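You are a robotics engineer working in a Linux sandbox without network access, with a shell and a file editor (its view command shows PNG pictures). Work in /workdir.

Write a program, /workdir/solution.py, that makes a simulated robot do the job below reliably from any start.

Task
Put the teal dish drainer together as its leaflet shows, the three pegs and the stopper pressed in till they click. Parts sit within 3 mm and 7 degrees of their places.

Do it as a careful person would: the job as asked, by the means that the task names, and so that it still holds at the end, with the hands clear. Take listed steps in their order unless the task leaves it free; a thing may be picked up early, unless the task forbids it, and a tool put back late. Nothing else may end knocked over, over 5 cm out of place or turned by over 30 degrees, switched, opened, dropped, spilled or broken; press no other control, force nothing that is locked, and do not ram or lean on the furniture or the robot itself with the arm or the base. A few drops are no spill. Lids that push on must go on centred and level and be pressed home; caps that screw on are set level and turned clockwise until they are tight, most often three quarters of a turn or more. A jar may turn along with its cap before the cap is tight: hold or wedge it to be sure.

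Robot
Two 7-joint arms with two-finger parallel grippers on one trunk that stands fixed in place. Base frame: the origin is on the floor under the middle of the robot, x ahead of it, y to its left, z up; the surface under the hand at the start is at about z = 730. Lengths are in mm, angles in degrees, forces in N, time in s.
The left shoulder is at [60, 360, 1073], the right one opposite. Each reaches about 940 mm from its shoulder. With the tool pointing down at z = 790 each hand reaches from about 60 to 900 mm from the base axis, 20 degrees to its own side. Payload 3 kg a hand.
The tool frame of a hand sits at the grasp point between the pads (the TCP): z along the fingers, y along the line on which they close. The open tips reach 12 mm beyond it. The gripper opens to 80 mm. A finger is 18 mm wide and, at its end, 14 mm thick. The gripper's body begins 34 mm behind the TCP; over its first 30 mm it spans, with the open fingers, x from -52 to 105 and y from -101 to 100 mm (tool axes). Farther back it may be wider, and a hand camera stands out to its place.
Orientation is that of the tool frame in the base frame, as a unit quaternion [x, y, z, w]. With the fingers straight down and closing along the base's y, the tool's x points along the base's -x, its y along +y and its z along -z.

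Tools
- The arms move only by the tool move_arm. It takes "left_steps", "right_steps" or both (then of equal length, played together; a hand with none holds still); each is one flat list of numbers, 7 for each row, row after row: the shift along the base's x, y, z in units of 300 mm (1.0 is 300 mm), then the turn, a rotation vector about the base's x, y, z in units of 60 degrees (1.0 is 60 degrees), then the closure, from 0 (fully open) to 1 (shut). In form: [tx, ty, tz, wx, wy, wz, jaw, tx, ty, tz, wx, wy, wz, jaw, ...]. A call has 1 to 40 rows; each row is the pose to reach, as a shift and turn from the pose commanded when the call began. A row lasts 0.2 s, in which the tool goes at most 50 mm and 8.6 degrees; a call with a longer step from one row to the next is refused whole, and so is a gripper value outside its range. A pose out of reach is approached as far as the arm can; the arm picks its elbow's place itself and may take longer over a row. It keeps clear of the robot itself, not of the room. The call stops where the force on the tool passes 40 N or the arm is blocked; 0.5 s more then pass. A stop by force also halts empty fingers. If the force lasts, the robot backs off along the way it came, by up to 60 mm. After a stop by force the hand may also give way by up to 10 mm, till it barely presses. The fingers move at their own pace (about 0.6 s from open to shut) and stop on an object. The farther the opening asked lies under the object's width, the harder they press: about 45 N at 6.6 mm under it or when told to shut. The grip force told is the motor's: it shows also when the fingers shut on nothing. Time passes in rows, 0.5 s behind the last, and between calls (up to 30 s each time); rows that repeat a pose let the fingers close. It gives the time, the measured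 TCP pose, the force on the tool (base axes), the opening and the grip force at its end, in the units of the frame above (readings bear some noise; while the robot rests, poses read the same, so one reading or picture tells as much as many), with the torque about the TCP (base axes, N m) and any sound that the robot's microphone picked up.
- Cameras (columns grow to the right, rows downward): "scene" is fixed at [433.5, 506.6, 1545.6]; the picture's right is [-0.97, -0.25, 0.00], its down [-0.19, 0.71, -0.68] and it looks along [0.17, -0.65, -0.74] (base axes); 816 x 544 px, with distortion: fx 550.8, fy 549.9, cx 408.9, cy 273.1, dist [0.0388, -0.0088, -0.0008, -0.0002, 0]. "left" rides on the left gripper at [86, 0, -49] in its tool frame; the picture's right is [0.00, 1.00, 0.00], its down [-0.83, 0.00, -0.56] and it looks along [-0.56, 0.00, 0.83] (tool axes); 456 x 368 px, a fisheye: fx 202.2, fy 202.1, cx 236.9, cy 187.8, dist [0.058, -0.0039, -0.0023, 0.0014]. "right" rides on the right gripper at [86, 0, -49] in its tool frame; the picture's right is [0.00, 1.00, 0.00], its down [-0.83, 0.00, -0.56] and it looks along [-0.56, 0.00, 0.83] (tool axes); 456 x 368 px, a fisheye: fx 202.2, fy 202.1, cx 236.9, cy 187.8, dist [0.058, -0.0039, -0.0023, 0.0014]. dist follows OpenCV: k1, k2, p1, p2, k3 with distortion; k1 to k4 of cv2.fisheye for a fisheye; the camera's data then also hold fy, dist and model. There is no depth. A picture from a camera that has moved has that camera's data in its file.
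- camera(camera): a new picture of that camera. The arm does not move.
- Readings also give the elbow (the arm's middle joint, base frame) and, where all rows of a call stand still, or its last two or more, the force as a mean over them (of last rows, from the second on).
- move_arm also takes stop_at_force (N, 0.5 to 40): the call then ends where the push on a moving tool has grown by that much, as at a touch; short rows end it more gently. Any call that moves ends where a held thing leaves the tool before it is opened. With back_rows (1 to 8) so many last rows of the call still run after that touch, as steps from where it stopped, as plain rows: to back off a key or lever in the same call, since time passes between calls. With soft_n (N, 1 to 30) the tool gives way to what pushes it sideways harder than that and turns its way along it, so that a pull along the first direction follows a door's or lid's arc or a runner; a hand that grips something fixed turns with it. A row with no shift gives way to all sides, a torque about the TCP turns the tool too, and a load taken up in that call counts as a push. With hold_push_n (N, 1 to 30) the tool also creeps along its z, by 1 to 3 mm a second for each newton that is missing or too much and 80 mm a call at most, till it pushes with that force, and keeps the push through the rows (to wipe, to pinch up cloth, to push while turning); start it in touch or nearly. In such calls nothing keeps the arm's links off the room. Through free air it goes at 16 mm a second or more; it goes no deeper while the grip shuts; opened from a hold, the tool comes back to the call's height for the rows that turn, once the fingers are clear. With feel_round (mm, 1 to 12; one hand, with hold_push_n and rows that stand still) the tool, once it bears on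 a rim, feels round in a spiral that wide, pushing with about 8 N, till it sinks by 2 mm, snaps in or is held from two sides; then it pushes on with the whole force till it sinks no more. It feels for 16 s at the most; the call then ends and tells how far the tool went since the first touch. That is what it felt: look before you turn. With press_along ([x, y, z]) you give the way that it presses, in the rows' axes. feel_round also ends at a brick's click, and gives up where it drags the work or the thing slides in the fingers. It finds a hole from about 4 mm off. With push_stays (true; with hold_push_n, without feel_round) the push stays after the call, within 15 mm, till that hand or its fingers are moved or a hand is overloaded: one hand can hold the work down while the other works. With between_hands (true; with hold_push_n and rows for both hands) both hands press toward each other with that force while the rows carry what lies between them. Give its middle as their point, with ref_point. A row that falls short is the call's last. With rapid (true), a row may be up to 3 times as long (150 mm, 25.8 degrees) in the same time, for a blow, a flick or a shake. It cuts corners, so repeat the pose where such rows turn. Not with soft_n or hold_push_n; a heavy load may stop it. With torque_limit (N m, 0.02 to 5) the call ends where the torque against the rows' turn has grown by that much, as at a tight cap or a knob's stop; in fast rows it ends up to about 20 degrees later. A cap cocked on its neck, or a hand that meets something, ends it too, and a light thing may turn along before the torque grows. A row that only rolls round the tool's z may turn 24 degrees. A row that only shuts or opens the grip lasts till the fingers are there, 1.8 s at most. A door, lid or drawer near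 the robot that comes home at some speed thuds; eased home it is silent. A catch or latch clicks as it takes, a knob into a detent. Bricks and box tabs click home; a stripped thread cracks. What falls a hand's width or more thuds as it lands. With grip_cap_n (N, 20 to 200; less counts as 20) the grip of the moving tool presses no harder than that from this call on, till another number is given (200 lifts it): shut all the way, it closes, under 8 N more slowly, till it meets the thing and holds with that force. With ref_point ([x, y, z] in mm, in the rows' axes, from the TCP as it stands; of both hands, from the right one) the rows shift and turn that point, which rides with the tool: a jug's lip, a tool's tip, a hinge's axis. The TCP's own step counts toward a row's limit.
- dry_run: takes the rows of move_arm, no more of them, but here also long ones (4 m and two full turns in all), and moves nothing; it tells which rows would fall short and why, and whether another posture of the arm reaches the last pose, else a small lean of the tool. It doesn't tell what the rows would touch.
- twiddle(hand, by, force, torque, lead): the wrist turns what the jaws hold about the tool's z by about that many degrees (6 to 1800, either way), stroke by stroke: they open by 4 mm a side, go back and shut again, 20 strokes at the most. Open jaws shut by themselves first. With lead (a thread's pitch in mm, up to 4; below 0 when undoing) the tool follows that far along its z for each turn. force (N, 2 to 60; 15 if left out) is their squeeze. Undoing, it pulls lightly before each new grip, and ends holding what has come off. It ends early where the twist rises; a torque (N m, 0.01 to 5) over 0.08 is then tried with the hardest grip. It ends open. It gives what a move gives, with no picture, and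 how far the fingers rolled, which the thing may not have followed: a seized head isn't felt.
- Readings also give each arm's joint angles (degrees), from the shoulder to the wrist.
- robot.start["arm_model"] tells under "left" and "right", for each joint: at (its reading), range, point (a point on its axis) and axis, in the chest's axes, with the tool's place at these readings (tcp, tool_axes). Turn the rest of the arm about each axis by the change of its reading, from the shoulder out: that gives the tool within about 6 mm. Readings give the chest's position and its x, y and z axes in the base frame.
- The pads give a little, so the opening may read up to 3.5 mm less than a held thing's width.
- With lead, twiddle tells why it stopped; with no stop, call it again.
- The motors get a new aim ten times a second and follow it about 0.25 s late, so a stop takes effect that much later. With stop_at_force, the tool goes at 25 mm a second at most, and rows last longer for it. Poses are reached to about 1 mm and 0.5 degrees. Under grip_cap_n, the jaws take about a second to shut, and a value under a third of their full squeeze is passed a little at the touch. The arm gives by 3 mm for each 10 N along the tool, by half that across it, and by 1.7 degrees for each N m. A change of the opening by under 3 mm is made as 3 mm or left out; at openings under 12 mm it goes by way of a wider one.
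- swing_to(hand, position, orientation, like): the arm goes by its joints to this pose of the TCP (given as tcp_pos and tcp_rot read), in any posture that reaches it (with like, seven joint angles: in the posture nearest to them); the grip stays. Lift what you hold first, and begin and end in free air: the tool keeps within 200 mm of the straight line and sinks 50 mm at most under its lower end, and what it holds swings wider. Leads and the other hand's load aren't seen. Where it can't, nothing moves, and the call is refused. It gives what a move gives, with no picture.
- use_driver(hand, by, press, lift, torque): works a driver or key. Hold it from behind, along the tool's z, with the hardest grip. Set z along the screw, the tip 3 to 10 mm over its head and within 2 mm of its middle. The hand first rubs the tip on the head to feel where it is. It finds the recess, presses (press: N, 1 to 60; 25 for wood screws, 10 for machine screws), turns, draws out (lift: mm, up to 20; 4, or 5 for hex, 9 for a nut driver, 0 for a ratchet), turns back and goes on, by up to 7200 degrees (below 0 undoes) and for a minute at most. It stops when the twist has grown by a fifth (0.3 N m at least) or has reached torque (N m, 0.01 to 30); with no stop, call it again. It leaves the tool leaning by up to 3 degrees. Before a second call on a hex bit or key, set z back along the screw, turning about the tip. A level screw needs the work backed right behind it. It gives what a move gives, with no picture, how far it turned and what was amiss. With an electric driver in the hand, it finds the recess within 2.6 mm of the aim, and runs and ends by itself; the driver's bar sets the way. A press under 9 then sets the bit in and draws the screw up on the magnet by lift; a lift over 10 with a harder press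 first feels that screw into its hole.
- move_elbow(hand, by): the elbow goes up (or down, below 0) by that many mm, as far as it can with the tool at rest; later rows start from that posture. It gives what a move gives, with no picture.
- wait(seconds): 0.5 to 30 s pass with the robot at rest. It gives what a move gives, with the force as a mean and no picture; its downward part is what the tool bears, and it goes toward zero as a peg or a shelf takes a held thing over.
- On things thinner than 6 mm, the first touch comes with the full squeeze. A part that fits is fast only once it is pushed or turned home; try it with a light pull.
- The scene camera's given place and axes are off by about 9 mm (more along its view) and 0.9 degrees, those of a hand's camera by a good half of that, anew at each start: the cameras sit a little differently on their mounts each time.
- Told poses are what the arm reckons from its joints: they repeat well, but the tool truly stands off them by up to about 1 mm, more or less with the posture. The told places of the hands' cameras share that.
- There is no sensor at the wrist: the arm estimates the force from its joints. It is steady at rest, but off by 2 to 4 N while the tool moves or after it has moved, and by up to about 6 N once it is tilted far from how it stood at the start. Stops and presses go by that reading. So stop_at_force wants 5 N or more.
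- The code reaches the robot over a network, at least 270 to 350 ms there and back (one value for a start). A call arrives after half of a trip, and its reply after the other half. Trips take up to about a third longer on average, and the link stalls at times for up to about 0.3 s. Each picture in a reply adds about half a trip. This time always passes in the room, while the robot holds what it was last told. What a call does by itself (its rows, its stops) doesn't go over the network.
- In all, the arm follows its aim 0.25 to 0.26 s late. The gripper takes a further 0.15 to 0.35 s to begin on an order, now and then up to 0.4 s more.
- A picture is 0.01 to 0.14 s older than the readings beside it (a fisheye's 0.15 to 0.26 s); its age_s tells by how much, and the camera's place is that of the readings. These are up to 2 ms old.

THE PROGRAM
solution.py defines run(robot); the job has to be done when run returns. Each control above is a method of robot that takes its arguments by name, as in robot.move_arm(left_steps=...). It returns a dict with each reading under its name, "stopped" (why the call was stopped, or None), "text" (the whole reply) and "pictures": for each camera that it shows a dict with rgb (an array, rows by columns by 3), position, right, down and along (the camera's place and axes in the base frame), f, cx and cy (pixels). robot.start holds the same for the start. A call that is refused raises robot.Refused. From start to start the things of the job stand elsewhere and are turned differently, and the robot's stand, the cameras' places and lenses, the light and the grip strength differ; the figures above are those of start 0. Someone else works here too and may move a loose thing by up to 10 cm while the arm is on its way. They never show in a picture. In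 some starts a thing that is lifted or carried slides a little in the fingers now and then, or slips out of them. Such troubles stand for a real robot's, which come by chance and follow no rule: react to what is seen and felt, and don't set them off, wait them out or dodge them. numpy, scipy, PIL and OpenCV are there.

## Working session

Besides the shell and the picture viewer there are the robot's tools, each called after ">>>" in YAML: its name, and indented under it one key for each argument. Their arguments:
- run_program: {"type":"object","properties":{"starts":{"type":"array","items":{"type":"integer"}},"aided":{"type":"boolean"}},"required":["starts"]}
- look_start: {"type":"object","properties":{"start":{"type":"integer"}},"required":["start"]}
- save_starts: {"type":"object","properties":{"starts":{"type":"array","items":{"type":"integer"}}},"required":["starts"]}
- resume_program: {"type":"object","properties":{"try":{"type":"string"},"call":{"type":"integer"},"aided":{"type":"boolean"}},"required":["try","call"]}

Start 0 reads:
time_s: 0.0
left_tcp_pos: [509.6, 172.6, 978.3]
left_tcp_rot: [0.0, 1.0, 0.0, -0.001]
left_wrist_force: [0.0, 0.0, 0.0]
left_torque: [0.0, 0.0, 0.0]
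left_grip_width: 80.0
left_finger_force: 0.0
left_joint angles: [15.6, -3.0, 7.0, 137.0, 0.5, 46.0, 22.3]
left_elbow: [119.9, 333.3, 1392.8]
right_tcp_pos: [599.3, -305.2, 1028.3]
right_tcp_rot: [-0.001, 1.0, 0.0, -0.001]
right_wrist_force: [0.0, 0.0, 0.0]
right_torque: [0.0, 0.0, 0.0]
right_grip_width: 80.0
right_finger_force: 0.1
right_joint angles: [5.2, 1.7, 0.6, 123.1, 0.0, 55.3, 5.8]
right_elbow: [150.9, -351.1, 1386.0]
chest position: [0.1, -0.0, 1072.9]
chest axes: [[1.0, 0.0004, 0.0], [-0.0004, 1.0, 0.0], [0.0, 0.0, 1.0]]
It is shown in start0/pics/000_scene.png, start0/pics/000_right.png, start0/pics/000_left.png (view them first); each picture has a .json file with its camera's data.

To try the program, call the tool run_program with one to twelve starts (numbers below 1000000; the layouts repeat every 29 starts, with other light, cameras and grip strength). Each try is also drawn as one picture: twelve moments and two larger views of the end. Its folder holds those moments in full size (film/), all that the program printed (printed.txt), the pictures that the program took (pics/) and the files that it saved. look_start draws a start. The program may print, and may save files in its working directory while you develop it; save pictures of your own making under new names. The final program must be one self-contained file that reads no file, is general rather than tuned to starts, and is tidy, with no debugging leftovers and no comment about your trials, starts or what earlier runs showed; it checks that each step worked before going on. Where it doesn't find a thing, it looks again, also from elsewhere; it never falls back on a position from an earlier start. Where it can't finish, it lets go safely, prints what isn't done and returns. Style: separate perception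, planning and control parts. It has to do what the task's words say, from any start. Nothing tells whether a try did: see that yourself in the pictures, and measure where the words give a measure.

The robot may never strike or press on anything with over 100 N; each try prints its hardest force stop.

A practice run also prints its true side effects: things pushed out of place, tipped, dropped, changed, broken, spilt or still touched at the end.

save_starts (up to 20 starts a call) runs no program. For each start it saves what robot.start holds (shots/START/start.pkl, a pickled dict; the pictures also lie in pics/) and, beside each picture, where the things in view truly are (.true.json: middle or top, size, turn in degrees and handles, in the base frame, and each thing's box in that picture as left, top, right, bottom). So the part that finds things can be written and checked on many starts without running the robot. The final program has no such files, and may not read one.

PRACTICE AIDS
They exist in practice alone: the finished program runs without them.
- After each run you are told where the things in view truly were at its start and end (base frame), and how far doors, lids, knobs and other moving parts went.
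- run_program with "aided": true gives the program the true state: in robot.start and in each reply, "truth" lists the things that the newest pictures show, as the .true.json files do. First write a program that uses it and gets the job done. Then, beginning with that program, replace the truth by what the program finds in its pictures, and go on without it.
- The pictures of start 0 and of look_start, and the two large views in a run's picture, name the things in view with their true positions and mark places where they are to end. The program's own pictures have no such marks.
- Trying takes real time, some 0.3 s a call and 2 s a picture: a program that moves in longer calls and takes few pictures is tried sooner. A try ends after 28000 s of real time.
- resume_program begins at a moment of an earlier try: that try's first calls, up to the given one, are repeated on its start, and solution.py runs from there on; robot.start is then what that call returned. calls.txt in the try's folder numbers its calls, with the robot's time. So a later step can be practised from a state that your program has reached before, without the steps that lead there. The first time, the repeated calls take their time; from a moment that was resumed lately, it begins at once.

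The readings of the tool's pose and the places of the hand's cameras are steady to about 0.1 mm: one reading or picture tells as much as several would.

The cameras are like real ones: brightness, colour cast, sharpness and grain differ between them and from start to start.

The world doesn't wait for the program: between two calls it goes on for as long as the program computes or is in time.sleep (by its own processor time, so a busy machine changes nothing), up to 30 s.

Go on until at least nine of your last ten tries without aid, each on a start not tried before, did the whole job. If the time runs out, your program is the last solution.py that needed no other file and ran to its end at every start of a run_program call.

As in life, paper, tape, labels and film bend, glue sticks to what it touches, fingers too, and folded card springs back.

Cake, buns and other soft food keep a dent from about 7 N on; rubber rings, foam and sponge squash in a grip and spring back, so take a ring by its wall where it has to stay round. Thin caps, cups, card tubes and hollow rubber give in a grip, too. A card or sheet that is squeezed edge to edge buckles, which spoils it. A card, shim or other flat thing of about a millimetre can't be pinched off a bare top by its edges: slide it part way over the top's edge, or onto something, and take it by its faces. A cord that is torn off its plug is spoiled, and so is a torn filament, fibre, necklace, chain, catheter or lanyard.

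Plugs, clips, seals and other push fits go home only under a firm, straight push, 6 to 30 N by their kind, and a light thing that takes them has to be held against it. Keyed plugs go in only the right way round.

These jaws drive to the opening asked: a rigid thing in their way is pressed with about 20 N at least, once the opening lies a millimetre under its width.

```bash
cd /workdir; ls -laR . | head -60; cat start0/pics/*.json; nproc; free -g; python3 -V; pip list 2>/dev/null
```

```text
.:
total 16
drwxr-xr-x  4 agent agent 4096 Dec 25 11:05 .
drwxr-xr-x 22 root  root  4096 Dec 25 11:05 ..
drwxr-xr-x  2 agent agent 4096 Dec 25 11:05 pics
drwxr-xr-x  3 agent agent 4096 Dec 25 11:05 start0

./pics:
total 8
drwxr-xr-x 2 agent agent 4096 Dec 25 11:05 .
drwxr-xr-x 4 agent agent 4096 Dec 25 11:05 ..

./start0:
total 12
drwxr-xr-x 3 agent agent 4096 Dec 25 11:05 .
drwxr-xr-x 4 agent agent 4096 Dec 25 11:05 ..
drwxr-xr-x 2 agent agent 4096 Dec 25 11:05 pics

./start0/pics:
total 1076
drwxr-xr-x 2 agent agent   4096 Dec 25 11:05 .
drwxr-xr-x 3 agent agent   4096 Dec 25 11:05 ..
-rw-r--r-- 1 agent agent    267 Jan  1  1970 000_left.json
-rw-r--r-- 1 agent agent 224294 Jan  1  1970 000_left.png
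-rw-r--r-- 1 agent agent    271 Jan  1  1970 000_right.json
-rw-r--r-- 1 agent agent 234175 Jan  1  1970 000_right.png
-rw-r--r-- 1 agent agent    277 Jan  1  1970 000_scene.json
-rw-r--r-- 1 agent agent 617680 Jan  1  1970 000_scene.png
{"position": [423.2, 173.1, 1026.6], "right": [-0.0002, 1.0, -0.0001], "down": [0.8277, 0.0002, 0.5612], "along": [0.5612, 0.0, -0.8277], "f": 202.2, "cx": 236.9, "cy": 187.8, "fy": 202.1, "dist": [0.058, -0.0039, -0.0023, 0.0014], "model": "fisheye", "age_s": 0.239}{"position": [513.5, -304.7, 1078.1], "right": [-0.0005, 1.0, -0.0007], "down": [0.8275, 0.0008, 0.5615], "along": [0.5615, -0.0003, -0.8275], "f": 202.2, "cx": 236.9, "cy": 187.8, "fy": 202.1, "dist": [0.058, -0.0039, -0.0023, 0.0014], "model": "fisheye", "age_s": 0.16}{"position": [433.5, 506.6, 1545.6], "right": [-0.9672, -0.2541, 0.0], "down": [-0.1874, 0.7133, -0.6754], "along": [0.1716, -0.6532, -0.7375], "f": 550.8, "cx": 408.9, "cy": 273.1, "fy": 549.9, "dist": [0.0388, -0.0088, -0.0008, -0.0002, 0], "model": "radial", "age_s": 0.046}2
               total        used        free      shared  buff/cache   available
Mem:               3           0           3           0           0           3
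Swap:              0           0           0
Python 3.13.15
```

View /workdir/start0/pics/000_scene.png

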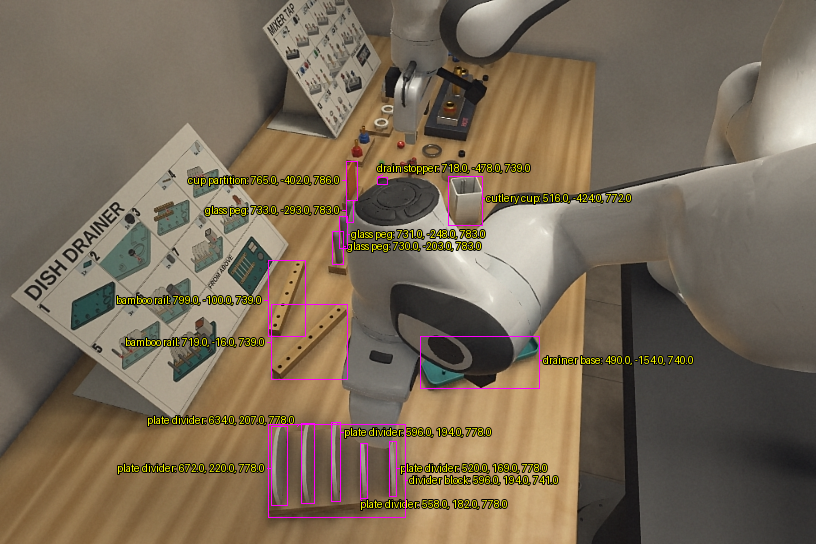

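View /workdir/start0/pics/000_right.png

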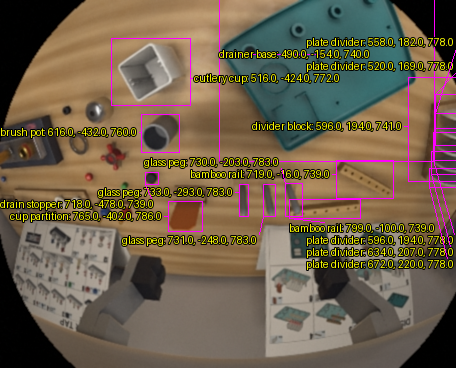

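View /workdir/start0/pics/000_left.png

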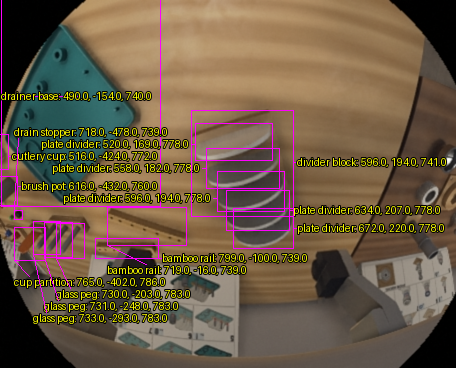

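>>> save_starts:
  starts: [0,1,2,3,4,5,6,7,8,9,10,11,12,13,14,15,16,17,18,19]

```text
shots/0: start.pkl, pics/000_scene.true.json, pics/000_right.true.json, pics/000_left.true.json
shots/1: start.pkl, pics/000_scene.true.json, pics/000_right.true.json, pics/000_left.true.json
shots/2: start.pkl, pics/000_scene.true.json, pics/000_right.true.json, pics/000_left.true.json
shots/3: start.pkl, pics/000_scene.true.json, pics/000_right.true.json, pics/000_left.true.json
shots/4: start.pkl, pics/000_scene.true.json, pics/000_right.true.json, pics/000_left.true.json
shots/5: start.pkl, pics/000_scene.true.json, pics/000_right.true.json, pics/000_left.true.json
shots/6: start.pkl, pics/000_scene.true.json, pics/000_right.true.json, pics/000_left.true.json
shots/7: start.pkl, pics/000_scene.true.json, pics/000_right.true.json, pics/000_left.true.json
shots/8: start.pkl, pics/000_scene.true.json, pics/000_right.true.json, pics/000_left.true.json
shots/9: start.pkl, pics/000_scene.true.json, pics/000_right.true.json, pics/000_left.true.json
shots/10: start.pkl, pics/000_scene.true.json, pics/000_right.true.json, pics/000_left.true.json
shots/11: start.pkl, pics/000_scene.true.json, pics/000_right.true.json, pics/000_left.true.json
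shots/12: start.pkl, pics/000_scene.true.json, pics/000_right.true.json, pics/000_left.true.json
shots/13: start.pkl, pics/000_scene.true.json, pics/000_right.true.json, pics/000_left.true.json
shots/14: start.pkl, pics/000_scene.true.json, pics/000_right.true.json, pics/000_left.true.json
shots/15: start.pkl, pics/000_scene.true.json, pics/000_right.true.json, pics/000_left.true.json
shots/16: start.pkl, pics/000_scene.true.json, pics/000_right.true.json, pics/000_left.true.json
shots/17: start.pkl, pics/000_scene.true.json, pics/000_right.true.json, pics/000_left.true.json
shots/18: start.pkl, pics/000_scene.true.json, pics/000_right.true.json, pics/000_left.true.json
shots/19: start.pkl, pics/000_scene.true.json, pics/000_right.true.json, pics/000_left.true.json
```

>>> look_start:
  start: 1

```text
time_s: 0.0
left_tcp_pos: [635.2, 254.9, 1075.9]
left_tcp_rot: [-0.001, 1.0, 0.0, 0.0]
left_wrist_force: [0.0, 0.0, 0.0]
left_torque: [0.0, 0.0, 0.0]
left_grip_width: 80.0
left_finger_force: 0.0
left_joint angles: [6.6, 6.2, 3.9, 110.0, -0.4, 63.8, 10.8]
left_elbow: [173.9, 341.0, 1377.9]
right_tcp_pos: [658.4, -197.9, 1027.7]
right_tcp_rot: [0.0, 1.0, 0.001, 0.0]
right_wrist_force: [0.0, 0.0, 0.0]
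right_torque: [0.0, 0.0, 0.0]
right_grip_width: 80.0
right_finger_force: 0.0
right_joint angles: [10.8, 14.5, 4.7, 106.1, -1.3, 59.4, 16.0]
right_elbow: [215.1, -324.1, 1358.1]
chest position: [0.1, -0.1, 1073.1]
chest axes: [[1.0, 0.0004, 0.0], [-0.0004, 1.0, 0.0], [0.0, 0.0, 1.0]]
pictures: runs/002_start1/pics/000_scene.png, runs/002_start1/pics/000_right.png, runs/002_start1/pics/000_left.png
```

```bash
cd /workdir; ls shots/0 shots/0/pics; cat shots/0/pics/000_scene.true.json; echo; cat shots/0/pics/000_right.true.json; python3 -c "
import pickle
d=pickle.load(open('shots/0/start.pkl','rb'))
for k,v in d.items():
    if k!='pictures': print(k,v)
    else:
        for c,p in v.items(): print(c,{a:(b if a!='rgb' else b.shape) for a,b in p.items()})
"; python3 -c "import cv2,scipy,numpy,PIL;print(cv2.__version__,scipy.__version__,numpy.__version__,PIL.__version__)"; python3 -c "import matplotlib"; python3 -c "import torch"; python3 -c "import sklearn"; which gcc g++ cc
```

```text
shots/0:
pics
start.pkl

shots/0/pics:
000_left.json
000_left.png
000_left.true.json
000_right.json
000_right.png
000_right.true.json
000_scene.json
000_scene.png
000_scene.true.json
{"time_s": 0.0, "things": [{"name": "drainer base", "centre": [490.0, -154.0, 740.0], "size": [300.0, 210.0, 21.0], "yaw": -55.0, "tilt": 0, "foot_top_z": [730.0, 751.0], "box": [420, 336, 539, 388]}, {"name": "bamboo rail", "centre": [799.0, -100.0, 739.0], "size": [172.0, 20.0, 18.0], "yaw": -84.0, "tilt": 0, "foot_top_z": [730.0, 748.0], "box": [268, 260, 305, 336]}, {"name": "bamboo rail", "centre": [719.0, -16.0, 739.0], "size": [172.0, 20.0, 18.0], "yaw": -112.0, "tilt": 0, "foot_top_z": [730.0, 748.0], "box": [271, 304, 347, 379]}, {"name": "plate divider", "centre": [520.0, 169.0, 778.0], "size": [104.0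, 6.0, 83.0], "yaw": -71.0, "tilt": 0, "foot_top_z": [737.0, 820.0], "box": [389, 441, 396, 496]}, {"name": "plate divider", "centre": [558.0, 182.0, 778.0], "size": [104.0, 6.0, 83.0], "yaw": -71.0, "tilt": 0, "foot_top_z": [737.0, 820.0], "box": [360, 443, 367, 498]}, {"name": "plate divider", "centre": [596.0, 194.0, 778.0], "size": [104.0, 6.0, 83.0], "yaw": -71.0, "tilt": 0, "foot_top_z": [737.0, 820.0], "box": [331, 422, 340, 501]}, {"name": "plate divider", "centre": [634.0, 207.0, 778.0], "size": [104.0, 6.0, 83.0], "yaw": -71.0, "tilt": 0, "foot_top_z": [737.0, 820.0], "box": [301, 423, 314, 503]}, {"name": "plate divider", "centre": [672.0, 220.0, 778.0], "size": [104.0, 6.0, 83.0], "yaw": -71.0, "tilt": 0, "foot_top_z": [737.0, 820.0], "box": [271, 426, 287, 505]}, {"name": "cutlery cup", "centre": [516.0, -424.0, 772.0], "size": [58.0, 58.0, 85.0], "yaw": 114.0, "tilt": 0, "foot_top_z": [730.0, 815.0], "box": [448, 176, 482, 225]}, {"name": "cup partition", "centre": [765.0, -402.0, 786.0], "size": [50.0, 3.0, 100.0], "yaw": -91.0, "tilt": 0, "foot_top_z": [736.0, 836.0], "box": [346, 161, 357, 200]}, {"name": "brush pot", "centre": [616.0, -432.0, 760.0], "size": [46.0, 46.0, 60.0], "yaw": 104.0, "tilt": 0, "foot_top_z": [730.0, 790.0]}, {"name": "glass peg", "centre": [730.0, -203.0, 783.0], "size": [14.0, 14.0, 95.0], "yaw": -88.0, "tilt": 0, "foot_top_z": [736.0, 831.0], "box": [332, 231, 343, 264]}, {"name": "glass peg", "centre": [731.0, -248.0, 783.0], "size": [14.0, 14.0, 95.0], "yaw": -88.0, "tilt": 0, "foot_top_z": [736.0, 831.0], "box": [339, 216, 347, 248]}, {"name": "glass peg", "centre": [733.0, -293.0, 783.0], "size": [14.0, 14.0, 95.0], "yaw": -88.0, "tilt": 0, "foot_top_z": [736.0, 831.0], "box": [346, 200, 353, 222]}, {"name": "drain stopper",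 "centre": [718.0, -478.0, 739.0], "size": [24.0, 24.0, 18.0], "yaw": 29.0, "tilt": 0, "foot_top_z": [730.0, 748.0], "box": [377, 177, 387, 184]}, {"name": "divider block", "centre": [596.0, 194.0, 741.0], "size": [116.0, 190.0, 22.0], "yaw": -71.0, "tilt": 0, "foot_top_z": [730.0, 752.0], "box": [268, 424, 405, 517]}]}
{"time_s": 0.0, "things": [{"name": "drainer base", "centre": [490.0, -154.0, 740.0], "size": [300.0, 210.0, 21.0], "yaw": -55.0, "tilt": 0, "foot_top_z": [730.0, 751.0], "box": [219, -53, 434, 161]}, {"name": "bamboo rail", "centre": [799.0, -100.0, 739.0], "size": [172.0, 20.0, 18.0], "yaw": -84.0, "tilt": 0, "foot_top_z": [730.0, 748.0], "box": [289, 199, 360, 218]}, {"name": "bamboo rail", "centre": [719.0, -16.0, 739.0], "size": [172.0, 20.0, 18.0], "yaw": -112.0, "tilt": 0, "foot_top_z": [730.0, 748.0], "box": [336, 160, 393, 198]}, {"name": "plate divider", "centre": [520.0, 169.0, 778.0], "size": [104.0, 6.0, 83.0], "yaw": -71.0, "tilt": 0, "foot_top_z": [737.0, 820.0], "box": [435, 94, 477, 128]}, {"name": "plate divider", "centre": [558.0, 182.0, 778.0], "size": [104.0, 6.0, 83.0], "yaw": -71.0, "tilt": 0, "foot_top_z": [737.0, 820.0], "box": [435, 113, 479, 145]}, {"name": "plate divider", "centre": [596.0, 194.0, 778.0], "size": [104.0, 6.0, 83.0], "yaw": -71.0, "tilt": 0, "foot_top_z": [737.0, 820.0], "box": [433, 132, 475, 160]}, {"name": "plate divider", "centre": [634.0, 207.0, 778.0], "size": [104.0, 6.0, 83.0], "yaw": -71.0, "tilt": 0, "foot_top_z": [737.0, 820.0], "box": [431, 151, 470, 174]}, {"name": "plate divider", "centre": [672.0, 220.0, 778.0], "size": [104.0, 6.0, 83.0], "yaw": -71.0, "tilt": 0, "foot_top_z": [737.0, 820.0], "box": [429, 168, 465, 187]}, {"name": "cutlery cup", "centre": [516.0, -424.0, 772.0], "size": [58.0, 58.0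, 85.0], "yaw": 114.0, "tilt": 0, "foot_top_z": [730.0, 815.0], "box": [111, 38, 190, 105]}, {"name": "cup partition", "centre": [765.0, -402.0, 786.0], "size": [50.0, 3.0, 100.0], "yaw": -91.0, "tilt": 0, "foot_top_z": [736.0, 836.0], "box": [168, 201, 202, 231]}, {"name": "brush pot", "centre": [616.0, -432.0, 760.0], "size": [46.0, 46.0, 60.0], "yaw": 104.0, "tilt": 0, "foot_top_z": [730.0, 790.0], "box": [141, 114, 179, 152]}, {"name": "glass peg", "centre": [730.0, -203.0, 783.0], "size": [14.0, 14.0, 95.0], "yaw": -88.0, "tilt": 0, "foot_top_z": [736.0, 831.0], "box": [285, 183, 302, 216]}, {"name": "glass peg", "centre": [731.0, -248.0, 783.0], "size": [14.0, 14.0, 95.0], "yaw": -88.0, "tilt": 0, "foot_top_z": [736.0, 831.0], "box": [263, 184, 275, 216]}, {"name": "glass peg", "centre": [733.0, -293.0, 783.0], "size": [14.0, 14.0, 95.0], "yaw": -88.0, "tilt": 0, "foot_top_z": [736.0, 831.0], "box": [239, 184, 248, 216]}, {"name": "drain stopper", "centre": [718.0, -478.0, 739.0], "size": [24.0, 24.0, 18.0], "yaw": 29.0, "tilt": 0, "foot_top_z": [730.0, 748.0], "box": [145, 172, 158, 184]}, {"name": "divider block", "centre": [596.0, 194.0, 741.0], "size": [116.0, 190.0, 22.0], "yaw": -71.0, "tilt": 0, "foot_top_z": [730.0, 752.0], "box": [408, 77, 477, 181]}]}stopped None
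text time_s: 0.0
left_tcp_pos: [509.6, 172.6, 978.3]
left_tcp_rot: [0.0, 1.0, 0.0, -0.001]
left_wrist_force: [0.0, 0.0, 0.0]
left_torque: [0.0, 0.0, 0.0]
left_grip_width: 80.0
left_finger_force: 0.0
left_joint angles: [15.6, -3.0, 7.0, 137.0, 0.5, 46.0, 22.3]
left_elbow: [119.9, 333.3, 1392.8]
right_tcp_pos: [599.3, -305.2, 1028.3]
right_tcp_rot: [-0.001, 1.0, 0.0, -0.001]
right_wrist_force: [0.0, 0.0, 0.0]
right_torque: [0.0, 0.0, 0.0]
right_grip_width: 80.0
right_finger_force: 0.1
right_joint angles: [5.2, 1.7, 0.6, 123.1, 0.0, 55.3, 5.8]
right_elbow: [150.9, -351.1, 1386.0]
chest position: [0.1, -0.0, 1072.9]
chest axes: [[1.0, 0.0004, 0.0], [-0.0004, 1.0, 0.0], [0.0, 0.0, 1.0]]
time_s 0.0
left_tcp_pos [509.6, 172.6, 978.3]
left_tcp_rot [0.0, 1.0, 0.0, -0.001]
left_wrist_force [0.0, 0.0, 0.0]
left_torque [0.0, 0.0, 0.0]
left_grip_width 80.0
left_finger_force 0.0
left_joint angles [15.6, -3.0, 7.0, 137.0, 0.5, 46.0, 22.3]
left_elbow [119.9, 333.3, 1392.8]
right_tcp_pos [599.3, -305.2, 1028.3]
right_tcp_rot [-0.001, 1.0, 0.0, -0.001]
right_wrist_force [0.0, 0.0, 0.0]
right_torque [0.0, 0.0, 0.0]
right_grip_width 80.0
right_finger_force 0.1
right_joint angles [5.2, 1.7, 0.6, 123.1, 0.0, 55.3, 5.8]
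right_elbow [150.9, -351.1, 1386.0]
chest position [0.1, -0.0, 1072.9]
chest axes [[1.0, 0.0004, 0.0], [-0.0004, 1.0, 0.0], [0.0, 0.0, 1.0]]
scene {'position': array([ 433.5,  506.6, 1545.6]), 'right': array([-0.9672, -0.2541,  0.    ]), 'down': array([-0.1874,  0.7133, -0.6754]), 'along': array([ 0.1716, -0.6532, -0.7375]), 'f': 550.8, 'cx': 408.9, 'cy': 273.1, 'fy': 549.9, 'dist': array([ 0.0388, -0.0088, -0.0008, -0.0002,  0.    ]), 'model': 'radial', 'age_s': 0.046, 'rgb': (544, 816, 3)}
right {'position': array([ 513.5, -304.7, 1078.1]), 'right': array([-5.e-04,  1.e+00, -7.e-04]), 'down': array([8.275e-01, 8.000e-04, 5.615e-01]), 'along': array([ 5.615e-01, -3.000e-04, -8.275e-01]), 'f': 202.2, 'cx': 236.9, 'cy': 187.8, 'fy': 202.1, 'dist': array([ 0.058 , -0.0039, -0.0023,  0.0014]), 'model': 'fisheye', 'age_s': 0.16, 'rgb': (368, 456, 3)}
left {'position': array([ 423.2,  173.1, 1026.6]), 'right': array([-2.e-04,  1.e+00, -1.e-04]), 'down': array([8.277e-01, 2.000e-04, 5.612e-01]), 'along': array([ 0.5612,  0.    , -0.8277]), 'f': 202.2, 'cx': 236.9, 'cy': 187.8, 'fy': 202.1, 'dist': array([ 0.058 , -0.0039, -0.0023,  0.0014]), 'model': 'fisheye', 'age_s': 0.239, 'rgb': (368, 456, 3)}
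arm_model {'left': {'at': [15.58, -3.03, 7.05, 137.02, 0.53, 46.03, 22.26], 'range': [[-164.0, 164.0], [-99.0, 99.0], [-164.0, 164.0], [6.0, 174.0], [-164.0, 164.0], [-33.0, 179.0], [-209.0, 119.0]], 'point': [[60.0, 360.0, 0.0], [60.0, 360.0, 0.0], [43.9, 364.5, 315.6], [120.0, 332.8, 319.9], [428.3, 205.8, 112.4], [428.3, 205.8, 112.4], [509.6, 172.5, 5.3]], 'axis': [[0.0, 0.0, -1.0], [0.2686, 0.9632, 0.0], [0.0508, -0.0142, -0.9986], [0.3846, 0.9231, 0.0065], [-0.6655, 0.2724, 0.6949], [0.3786, 0.9256, -0.0002], [0.0009, -0.0001, 1.0]], 'slides': [False, False, False, False, False, False, False], 'tcp': [509.6, 172.5, -94.7], 'tool_axes': [[-1.0, -0.0002, 0.0009], [-0.0002, 1.0, 0.0001], [-0.0009, 0.0001, -1.0]]}, 'right': {'at': [5.22, 1.66, 0.56, 123.11, -0.02, 55.28, 5.76], 'range': [[-164.0, 164.0], [-99.0, 99.0], [-164.0, 164.0], [6.0, 174.0], [-164.0, 164.0], [-33.0, 179.0], [-209.0, 119.0]], 'point': [[60.0, -360.0, 0.0], [60.0, -360.0, 0.0], [69.1, -359.2, 315.9], [151.1, -350.9, 313.5], [511.8, -314.3, 162.3], [511.8, -314.3, 162.3], [599.2, -305.5, 55.2]], 'axis': [[0.0, 0.0, 1.0], [-0.091, 0.9959, 0.0], [0.0288, 0.0026, 0.9996], [-0.1007, 0.9949, 0.0003], [0.8173, 0.0828, -0.5703], [-0.1009, 0.9949, 0.0], [-0.0009, -0.0001, -1.0]], 'slides': [False, False, False, False, False, False, False], 'tcp': [599.1, -305.5, -44.8], 'tool_axes': [[-1.0, -0.0005, 0.0009], [-0.0005, 1.0, -0.0001], [-0.0009, -0.0001, -1.0]]}}
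4.12.0 1.16.1 2.3.5 12.3.0Traceback (most recent call last):
  File "<string>", line 1, in <module>
    import matplotlib
ModuleNotFoundError: No module named 'matplotlib'
Traceback (most recent call last):
  File "<string>", line 1, in <module>
    import torch
ModuleNotFoundError: No module named 'torch'
Traceback (most recent call last):
  File "<string>", line 1, in <module>
    import sklearn
ModuleNotFoundError: No module named 'sklearn'
which: no gcc in (/usr/local/sbin:/usr/local/bin:/usr/sbin:/usr/bin:/sbin:/bin)
which: no g++ in (/usr/local/sbin:/usr/local/bin:/usr/sbin:/usr/bin:/sbin:/bin)
which: no cc in (/usr/local/sbin:/usr/local/bin:/usr/sbin:/usr/bin:/sbin:/bin)
```

View /workdir/runs/002_start1/pics/000_scene.png

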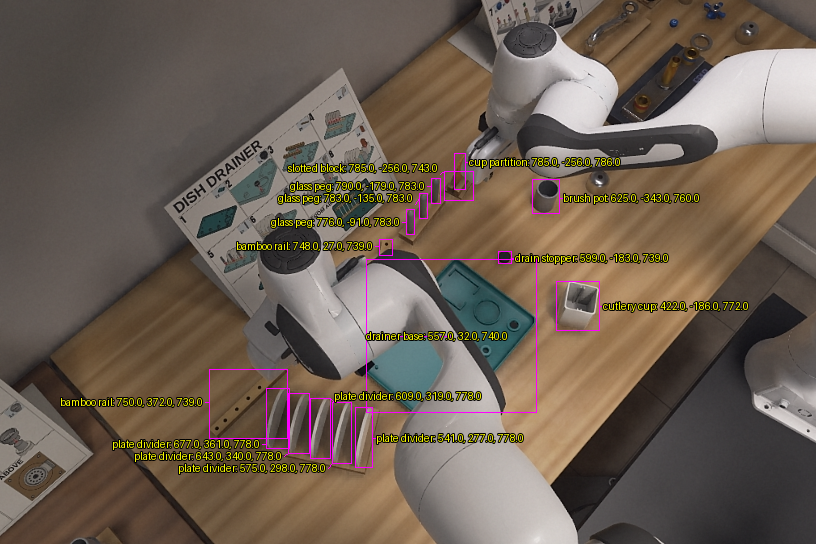

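>>> save_starts:
  starts: [20,21,22,23,24,25,26,27,28,29,30,31]

```text
shots/20: start.pkl, pics/000_scene.true.json, pics/000_right.true.json, pics/000_left.true.json
shots/21: start.pkl, pics/000_scene.true.json, pics/000_right.true.json, pics/000_left.true.json
shots/22: start.pkl, pics/000_scene.true.json, pics/000_right.true.json, pics/000_left.true.json
shots/23: start.pkl, pics/000_scene.true.json, pics/000_right.true.json, pics/000_left.true.json
shots/24: start.pkl, pics/000_scene.true.json, pics/000_right.true.json, pics/000_left.true.json
shots/25: start.pkl, pics/000_scene.true.json, pics/000_right.true.json, pics/000_left.true.json
shots/26: start.pkl, pics/000_scene.true.json, pics/000_right.true.json, pics/000_left.true.json
shots/27: start.pkl, pics/000_scene.true.json, pics/000_right.true.json, pics/000_left.true.json
shots/28: start.pkl, pics/000_scene.true.json, pics/000_right.true.json, pics/000_left.true.json
shots/29: start.pkl, pics/000_scene.true.json, pics/000_right.true.json, pics/000_left.true.json
shots/30: start.pkl, pics/000_scene.true.json, pics/000_right.true.json, pics/000_left.true.json
shots/31: start.pkl, pics/000_scene.true.json, pics/000_right.true.json, pics/000_left.true.json
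```

```bash
cd /workdir; cat > /tmp/tab.py <<'E'
import json,pickle,glob
for s in range(32):
    th={}
    for c in ('scene','left','right'):
        for t in json.load(open(f'shots/{s}/pics/000_{c}.true.json'))['things']:
            th[(t['name'],tuple(t['centre']))]=t
    d=pickle.load(open(f'shots/{s}/start.pkl','rb'))
    print('==',s,'cam',d['pictures']['scene']['position'],d['pictures']['scene']['f'],d['pictures']['left']['f'],d['pictures']['left']['rgb'].shape, d['left_tcp_pos'],d['right_tcp_pos'])
    print('   '+'; '.join(f"{t['name'].split()[-1]} {t['centre'][0]:.0f},{t['centre'][1]:.0f},{t['centre'][2]:.0f} y{t['yaw']:.0f}" for k,t in sorted(th.items()) if t['name'] not in('plate divider',)))
E
python3 /tmp/tab.py
```

```text
== 0 cam [ 433.5  506.6 1545.6] 550.8 202.2 (368, 456, 3) [509.6, 172.6, 978.3] [599.3, -305.2, 1028.3]
   rail 719,-16,739 y-112; rail 799,-100,739 y-84; pot 616,-432,760 y104; partition 765,-402,786 y-91; cup 516,-424,772 y114; block 596,194,741 y-71; stopper 718,-478,739 y29; base 490,-154,740 y-55; peg 730,-203,783 y-88; peg 731,-248,783 y-88; peg 733,-293,783 y-88
== 1 cam [ 279.8  439.6 2074.7] 724.0 202.2 (368, 456, 3) [635.2, 254.9, 1075.9] [658.4, -197.9, 1027.7]
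   rail 748,27,739 y-56; rail 750,372,739 y91; pot 625,-343,760 y45; partition 785,-256,786 y-77; cup 422,-186,772 y120; stopper 599,-183,739 y-151; base 557,32,740 y-87; peg 776,-91,783 y-81; peg 783,-135,783 y-81; peg 790,-179,783 y-81; block 785,-256,743 y-77
== 2 cam [  78.4 -975.7 1511.8] 724.0 202.2 (368, 456, 3) [606.1, 286.8, 1010.6] [611.9, -323.9, 1059.0]
   rail 793,28,739 y-89; rail 832,9,739 y-89; pot 569,-327,760 y170; partition 738,-366,786 y-98; cup 847,-333,772 y137; block 695,256,741 y-118; stopper 583,-409,739 y24; base 584,-108,740 y-22; peg 816,-134,783 y-89; peg 817,-179,783 y-89; peg 818,-224,783 y-89
== 3 cam [ 204.1 -770.4 1639. ] 724.0 202.2 (368, 456, 3) [537.2, 286.1, 1029.0] [367.7, -645.7, 1005.4]
   rail 797,47,739 y-72; rail 911,241,739 y79; pot 841,-402,760 y69; partition 839,-312,786 y-93; cup 657,-243,772 y-77; block 697,257,741 y-106; stopper 737,-288,739 y-138; base 501,-27,740 y-180; peg 762,-114,783 y-83; peg 767,-159,783 y-83; peg 773,-204,783 y-83
== 4 cam [   4.1  661.1 2207.2] 724.0 202.2 (368, 456, 3) [535.7, 190.8, 995.0] [560.4, -279.2, 1025.0]
   rail 786,-4,739 y-94; rail 839,40,739 y-82; pot 507,-261,760 y28; partition 731,-323,786 y-54; cup 588,-365,772 y82; block 629,182,741 y-83; stopper 764,-408,739 y-121; base 584,-72,740 y-170; peg 814,-296,783 y-100; peg 822,-252,783 y-100; peg 829,-207,783 y-100
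== 5 cam [ -95.2 1648.3 2191.4] 724.0 202.2 (368, 456, 3) [602.5, 241.0, 1073.9] [621.0, -289.1, 1034.0]
   rail 804,92,739 y73; rail 815,346,739 y-96; pot 682,-270,760 y-81; partition 798,-283,786 y-58; cup 488,-259,772 y129; stopper 452,48,739 y-22; base 639,15,740 y-90; peg 792,-150,783 y-94; peg 795,-105,783 y-94; peg 798,-61,783 y-94; handle 665,-450,744 y-90
== 6 cam [ 486.6 -710.8 1526.6] 562.9 202.2 (368, 456, 3) [573.6, 178.5, 1005.2] [481.7, -323.2, 968.4]
   rail 841,-85,739 y-96; rail 902,-119,739 y-89; pot 724,-445,760 y-78; partition 849,-301,786 y-88; cup 588,-371,772 y95; block 610,187,741 y-61; stopper 882,-376,739 y2; base 597,-158,740 y-98; peg 776,-190,783 y-86; peg 779,-235,783 y-86; peg 783,-280,783 y-86
== 7 cam [   14.  -1026.2  1543.4] 724.0 202.2 (368, 456, 3) [500.0, 185.7, 996.2] [575.9, -286.8, 1019.9]
   rail 723,262,739 y37; rail 796,-32,739 y-94; pot 731,-26,760 y53; partition 642,-301,786 y-115; cup 895,-342,772 y9; block 523,185,741 y-66; stopper 754,-416,739 y178; base 524,-134,740 y2; peg 760,-259,783 y-100; peg 768,-214,783 y-100; peg 775,-170,783 y-100
== 8 cam [ 217.2 -696.7 1375.6] 623.4 202.2 (368, 456, 3) [505.2, 210.1, 997.0] [586.0, -232.4, 1070.0]
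   rail 785,-19,739 y-88; rail 831,-3,739 y-84; pot 524,-297,760 y172; partition 773,-376,786 y-52; cup 421,-149,772 y33; block 582,204,741 y-85; stopper 551,-367,739 y50; base 638,-51,740 y-89; peg 801,-260,783 y-99; peg 808,-215,783 y-99; peg 814,-171,783 y-99
== 9 cam [ 463.9  100.9 1722.5] 476.3 202.2 (368, 456, 3) [605.9, 266.6, 976.4] [637.3, -234.0, 973.2]
   rail 777,63,739 y-103; rail 845,120,739 y-96; pot 736,-185,760 y158; partition 740,-276,786 y-79; cup 575,-201,772 y-100; stopper 485,-227,739 y-114; base 595,40,740 y-100; peg 820,-75,783 y-78; peg 830,-119,783 y-78; peg 840,-163,783 y-78; block 740,-276,743 y-79
== 10 cam [ 258.4  574.  1881.6] 724.0 202.2 (368, 456, 3) [515.9, 151.4, 1025.6] [525.8, -260.2, 1018.3]
   rail 825,26,739 y-70; rail 878,244,739 y48; pot 679,-246,760 y157; partition 786,-327,786 y-95; cup 488,-328,772 y58; block 668,245,741 y-69; stopper 688,-310,739 y142; base 592,-16,740 y-162; peg 816,-143,783 y-88; peg 818,-188,783 y-88; peg 819,-233,783 y-88
== 11 cam [ 228.3  645.7 1762.7] 724.0 202.2 (368, 456, 3) [489.1, 169.4, 1015.7] [612.4, -292.5, 1019.7]
   rail 424,51,739 y-105; rail 789,-12,739 y83; pot 465,-225,760 y-111; partition 760,-331,786 y-99; cup 604,-264,772 y-74; stopper 698,-284,739 y63; base 640,-30,740 y-90; peg 798,-145,783 y-89; peg 799,-190,783 y-89; peg 800,-235,783 y-89; block 760,-331,743 y-99
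== 12 cam [ 370.1 -896.2 1523.8] 724.0 202.2 (368, 456, 3) [609.8, 201.7, 1005.0] [372.6, -640.4, 1042.2]
   rail 678,-256,739 y85; rail 826,121,739 y-83; pot 401,-175,760 y-11; partition 754,-309,786 y-73; cup 490,-326,772 y-72; block 647,246,741 y-73; stopper 866,-298,739 y1; base 616,29,740 y175; peg 821,-109,783 y-81; peg 828,-154,783 y-81; peg 835,-198,783 y-81
== 13 cam [ 394.4  -39.4 1834.9] 724.0 202.2 (368, 456, 3) [626.4, 257.7, 1064.2] [596.8, -325.3, 1023.4]
   rail 452,54,739 y92; rail 850,276,739 y-92; pot 469,-390,760 y11; partition 771,-297,786 y-75; cup 642,-294,772 y129; block 601,268,741 y-86; stopper 788,-384,739 y-23; base 651,-32,740 y-87; peg 799,-123,783 y-87; peg 802,-168,783 y-87; peg 805,-213,783 y-87
== 14 cam [ 210.8 1233.3 1857.8] 724.0 202.2 (368, 456, 3) [562.9, 236.2, 1031.4] [516.6, -200.0, 1052.3]
   rail 878,237,739 y-87; rail 884,-58,739 y-77; pot 788,-350,760 y79; partition 714,-361,786 y-99; cup 666,-178,772 y131; block 731,248,741 y-120; stopper 452,-150,739 y21; base 607,25,740 y-178; peg 799,-185,783 y-96; peg 803,-140,783 y-96; peg 808,-95,783 y-96
== 15 cam [ 313.7 -593.4 1441.1] 709.3 202.2 (368, 456, 3) [492.2, 331.3, 1030.1] [539.0, -101.8, 1015.2]
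   rail 772,148,739 y103; rail 847,235,739 y-89; pot 708,-262,760 y-161; partition 691,-178,786 y-99; cup 597,-257,772 y110; stopper 788,-205,739 y135; base 475,78,740 y-29; peg 826,-68,783 y-92; peg 828,-23,783 y-92; peg 830,22,783 y-92; block 691,-178,743 y-99
== 16 cam [ 457.1  580.8 1522.3] 548.3 202.2 (368, 456, 3) [536.1, 161.1, 1002.7] [499.1, -278.7, 1049.1]
   rail 773,61,739 y-85; rail 843,37,739 y-85; pot 708,-399,760 y8; partition 809,-309,786 y-110; cup 635,-296,772 y16; block 537,248,741 y-75; stopper 793,-66,739 y154; base 529,-32,740 y171; peg 775,-211,783 y-107; peg 788,-168,783 y-107; peg 801,-125,783 y-107
== 17 cam [ 296.6  653.3 1351.8] 708.1 202.2 (368, 456, 3) [613.2, 186.7, 1061.9] [511.8, -196.6, 1058.1]
   rail 804,53,739 y-92; rail 842,30,739 y-90; pot 822,-316,760 y-11; partition 740,-321,786 y-73; cup 619,-273,772 y-14; block 678,242,741 y-77; stopper 411,-236,739 y130; base 622,-24,740 y-104; peg 800,-242,783 y-91; peg 800,-197,783 y-91; peg 801,-152,783 y-91
== 18 cam [ 422.6 -607.5 1568.8] 564.7 202.2 (368, 456, 3) [682.3, 141.0, 1069.6] [430.4, -292.0, 1034.4]
   rail 793,58,739 y94; rail 846,-68,739 y-88; pot 618,-328,760 y176; partition 751,-372,786 y-81; cup 457,-338,772 y-169; block 588,94,741 y-103; stopper 678,-374,739 y-24; base 556,-128,740 y173; peg 782,-205,783 y-60; peg 805,-244,783 y-60; peg 827,-283,783 y-60
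== 19 cam [ 454.2  -53.3 1782.4] 636.8 202.2 (368, 456, 3) [518.1, 166.1, 1031.3] [590.7, -323.9, 1016.7]
   rail 804,51,739 y-90; rail 842,30,739 y-90; pot 583,-298,760 y52; partition 729,-258,786 y-82; cup 635,-402,772 y-9; block 569,170,741 y-126; stopper 774,-372,739 y-177; base 595,-72,740 y-176; peg 816,-101,783 y-80; peg 823,-146,783 y-80; peg 831,-190,783 y-80
== 20 cam [ 217.7  671.6 1685.5] 724.0 202.2 (368, 456, 3) [439.7, 745.8, 977.4] [579.6, -204.2, 1048.6]
   rail 798,58,739 y-90; rail 836,74,739 y-89; pot 470,-100,760 y145; partition 680,-223,786 y-96; cup 470,3,772 y97; stopper 549,-188,739 y152; base 655,4,740 y-90; peg 825,-176,783 y-101; peg 834,-132,783 y-101; peg 843,-88,783 y-101; seal 495,795,747 y-90
== 21 cam [ 463.7  171.6 1809.8] 688.9 202.2 (368, 456, 3) [544.1, 324.2, 1052.5] [632.5, -285.2, 974.6]
   rail 847,73,739 y-58; rail 896,338,739 y-89; pot 885,-291,760 y125; partition 694,-220,786 y-53; cup 562,-217,772 y-118; stopper 702,-317,739 y-143; base 585,13,740 y1; peg 786,-79,783 y-78; peg 795,-123,783 y-78; peg 805,-167,783 y-78; block 694,-220,743 y-53
== 22 cam [ 182.  -960.9 1697.3] 724.0 202.2 (368, 456, 3) [566.6, 274.9, 1006.3] [533.1, -199.8, 1039.2]
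   rail 778,64,739 y-84; rail 838,55,739 y81; pot 675,-423,760 y-169; partition 711,-331,786 y-92; cup 501,-321,772 y-170; block 533,225,741 y-77; stopper 731,-237,739 y-102; base 625,-37,740 y-87; peg 838,-232,783 y-93; peg 840,-187,783 y-93; peg 843,-142,783 y-93
== 23 cam [ 411.9 -147.1 1746.7] 573.3 202.2 (368, 456, 3) [555.3, 185.4, 1073.3] [633.2, -234.7, 1028.9]
   rail 783,109,739 y94; rail 843,178,739 y-96; pot 531,-376,760 y-153; partition 653,-283,786 y-91; cup 553,-229,772 y174; stopper 758,-357,739 y142; base 563,-6,740 y11; peg 794,-209,783 y-92; peg 795,-164,783 y-92; peg 796,-119,783 y-92; block 653,-283,743 y-91
== 24 cam [  39.   591.7 1912.6] 724.0 202.2 (368, 456, 3) [628.9, 297.3, 1005.8] [638.1, -242.5, 969.3]
   rail 766,117,739 y-94; rail 824,83,739 y-88; pot 681,-326,760 y84; partition 798,-273,786 y-96; cup 808,-363,772 y-17; block 574,306,741 y-82; stopper 518,-273,739 y98; base 594,-38,740 y-104; peg 782,-190,783 y-104; peg 793,-146,783 y-104; peg 804,-102,783 y-104
== 25 cam [ 292.7 -928.9 1648. ] 724.0 202.2 (368, 456, 3) [513.8, 242.9, 980.4] [616.4, -219.3, 1025.7]
   rail 780,50,739 y-92; rail 834,132,739 y97; pot 621,-263,760 y-141; partition 776,-338,786 y-121; cup 495,-221,772 y20; block 654,260,741 y-88; stopper 876,-275,739 y-91; base 581,27,740 y172; peg 705,-151,783 y-67; peg 723,-193,783 y-67; peg 740,-234,783 y-67
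== 26 cam [ 241.4 -795.2 1765.9] 724.0 202.2 (368, 456, 3) [559.8, 356.7, 1049.1] [479.7, -210.4, 968.2]
   rail 778,154,739 y91; rail 835,114,739 y-89; pot 622,-179,760 y-53; partition 710,-255,786 y-110; cup 501,-198,772 y43; block 645,306,741 y-76; stopper 770,-337,739 y19; base 628,39,740 y-83; peg 796,-171,783 y-103; peg 807,-127,783 y-103; peg 817,-83,783 y-103
== 27 cam [ 320.   596.6 1876.5] 724.0 202.2 (368, 456, 3) [533.6, 245.3, 1041.1] [638.0, -252.8, 976.9]
   rail 778,36,739 y-101; rail 842,65,739 y-94; pot 510,-330,760 y158; partition 777,-335,786 y-89; cup 604,-327,772 y119; stopper 708,-360,739 y-133; base 552,-96,740 y-29; peg 790,-185,783 y-105; peg 802,-141,783 y-105; peg 813,-98,783 y-105; block 777,-335,743 y-89
== 28 cam [ 375.6  768.9 1415.9] 724.0 202.2 (368, 456, 3) [529.0, 317.5, 1014.8] [524.3, -213.6, 1054.5]
   rail 779,153,739 y-89; rail 818,129,739 y-90; pot 912,-267,760 y-59; partition 686,-229,786 y-50; cup 544,-240,772 y113; block 571,270,741 y-105; stopper 609,-170,739 y127; base 640,20,740 y-90; peg 822,-164,783 y-94; peg 825,-119,783 y-94; peg 828,-74,783 y-94
== 29 cam [  -4.6 -981.9 1606.2] 724.0 202.2 (368, 456, 3) [649.7, 171.0, 967.2] [468.0, -245.0, 1061.1]
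   rail 719,-16,739 y-112; rail 798,-100,739 y-84; pot 616,-432,760 y104; partition 765,-402,786 y-91; cup 516,-424,772 y114; block 596,194,741 y-71; stopper 718,-478,739 y29; base 490,-154,740 y-55; peg 730,-204,783 y-88; peg 731,-249,783 y-88; peg 733,-294,783 y-88
== 30 cam [ 194.4  968.7 1681.3] 724.0 202.2 (368, 456, 3) [464.5, 228.5, 1010.1] [644.0, -228.7, 1070.1]
   rail 748,27,739 y-56; rail 750,372,739 y91; pot 625,-343,760 y45; partition 785,-256,786 y-77; cup 422,-186,772 y120; block 609,319,741 y-58; stopper 599,-183,739 y-151; base 557,32,740 y-87; peg 776,-91,783 y-81; peg 783,-135,783 y-81; peg 790,-179,783 y-81
== 31 cam [ 433.1  444.7 1672.6] 511.9 202.2 (368, 456, 3) [523.9, 208.2, 984.7] [434.2, -750.7, 978.2]
   rail 793,28,739 y-89; rail 832,9,739 y-89; pot 569,-327,760 y170; partition 738,-365,786 y-98; cup 847,-333,772 y137; stopper 583,-409,739 y24; base 584,-108,740 y-22; peg 816,-134,783 y-89; peg 817,-179,783 y-89; peg 818,-224,783 y-89; body 615,-790,793 y-90
```

```bash
cd /workdir; mkdir -p v; cat > /tmp/cs.py <<'E'
import pickle,cv2,numpy as np
ims=[]
for s in range(32):
    d=pickle.load(open(f'shots/{s}/start.pkl','rb'))
    im=d['pictures']['scene']['rgb'][:,:,::-1].copy()
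    cv2.putText(im,str(s),(10,30),0,1,(0,255,255),2)
    ims.append(im)
for k in range(0,32,4):
    cv2.imwrite(f'v/cs{k}.png',np.vstack([np.hstack(ims[k:k+2]),np.hstack(ims[k+2:k+4])]))
E
python3 /tmp/cs.py
```

```text
(no output)
```

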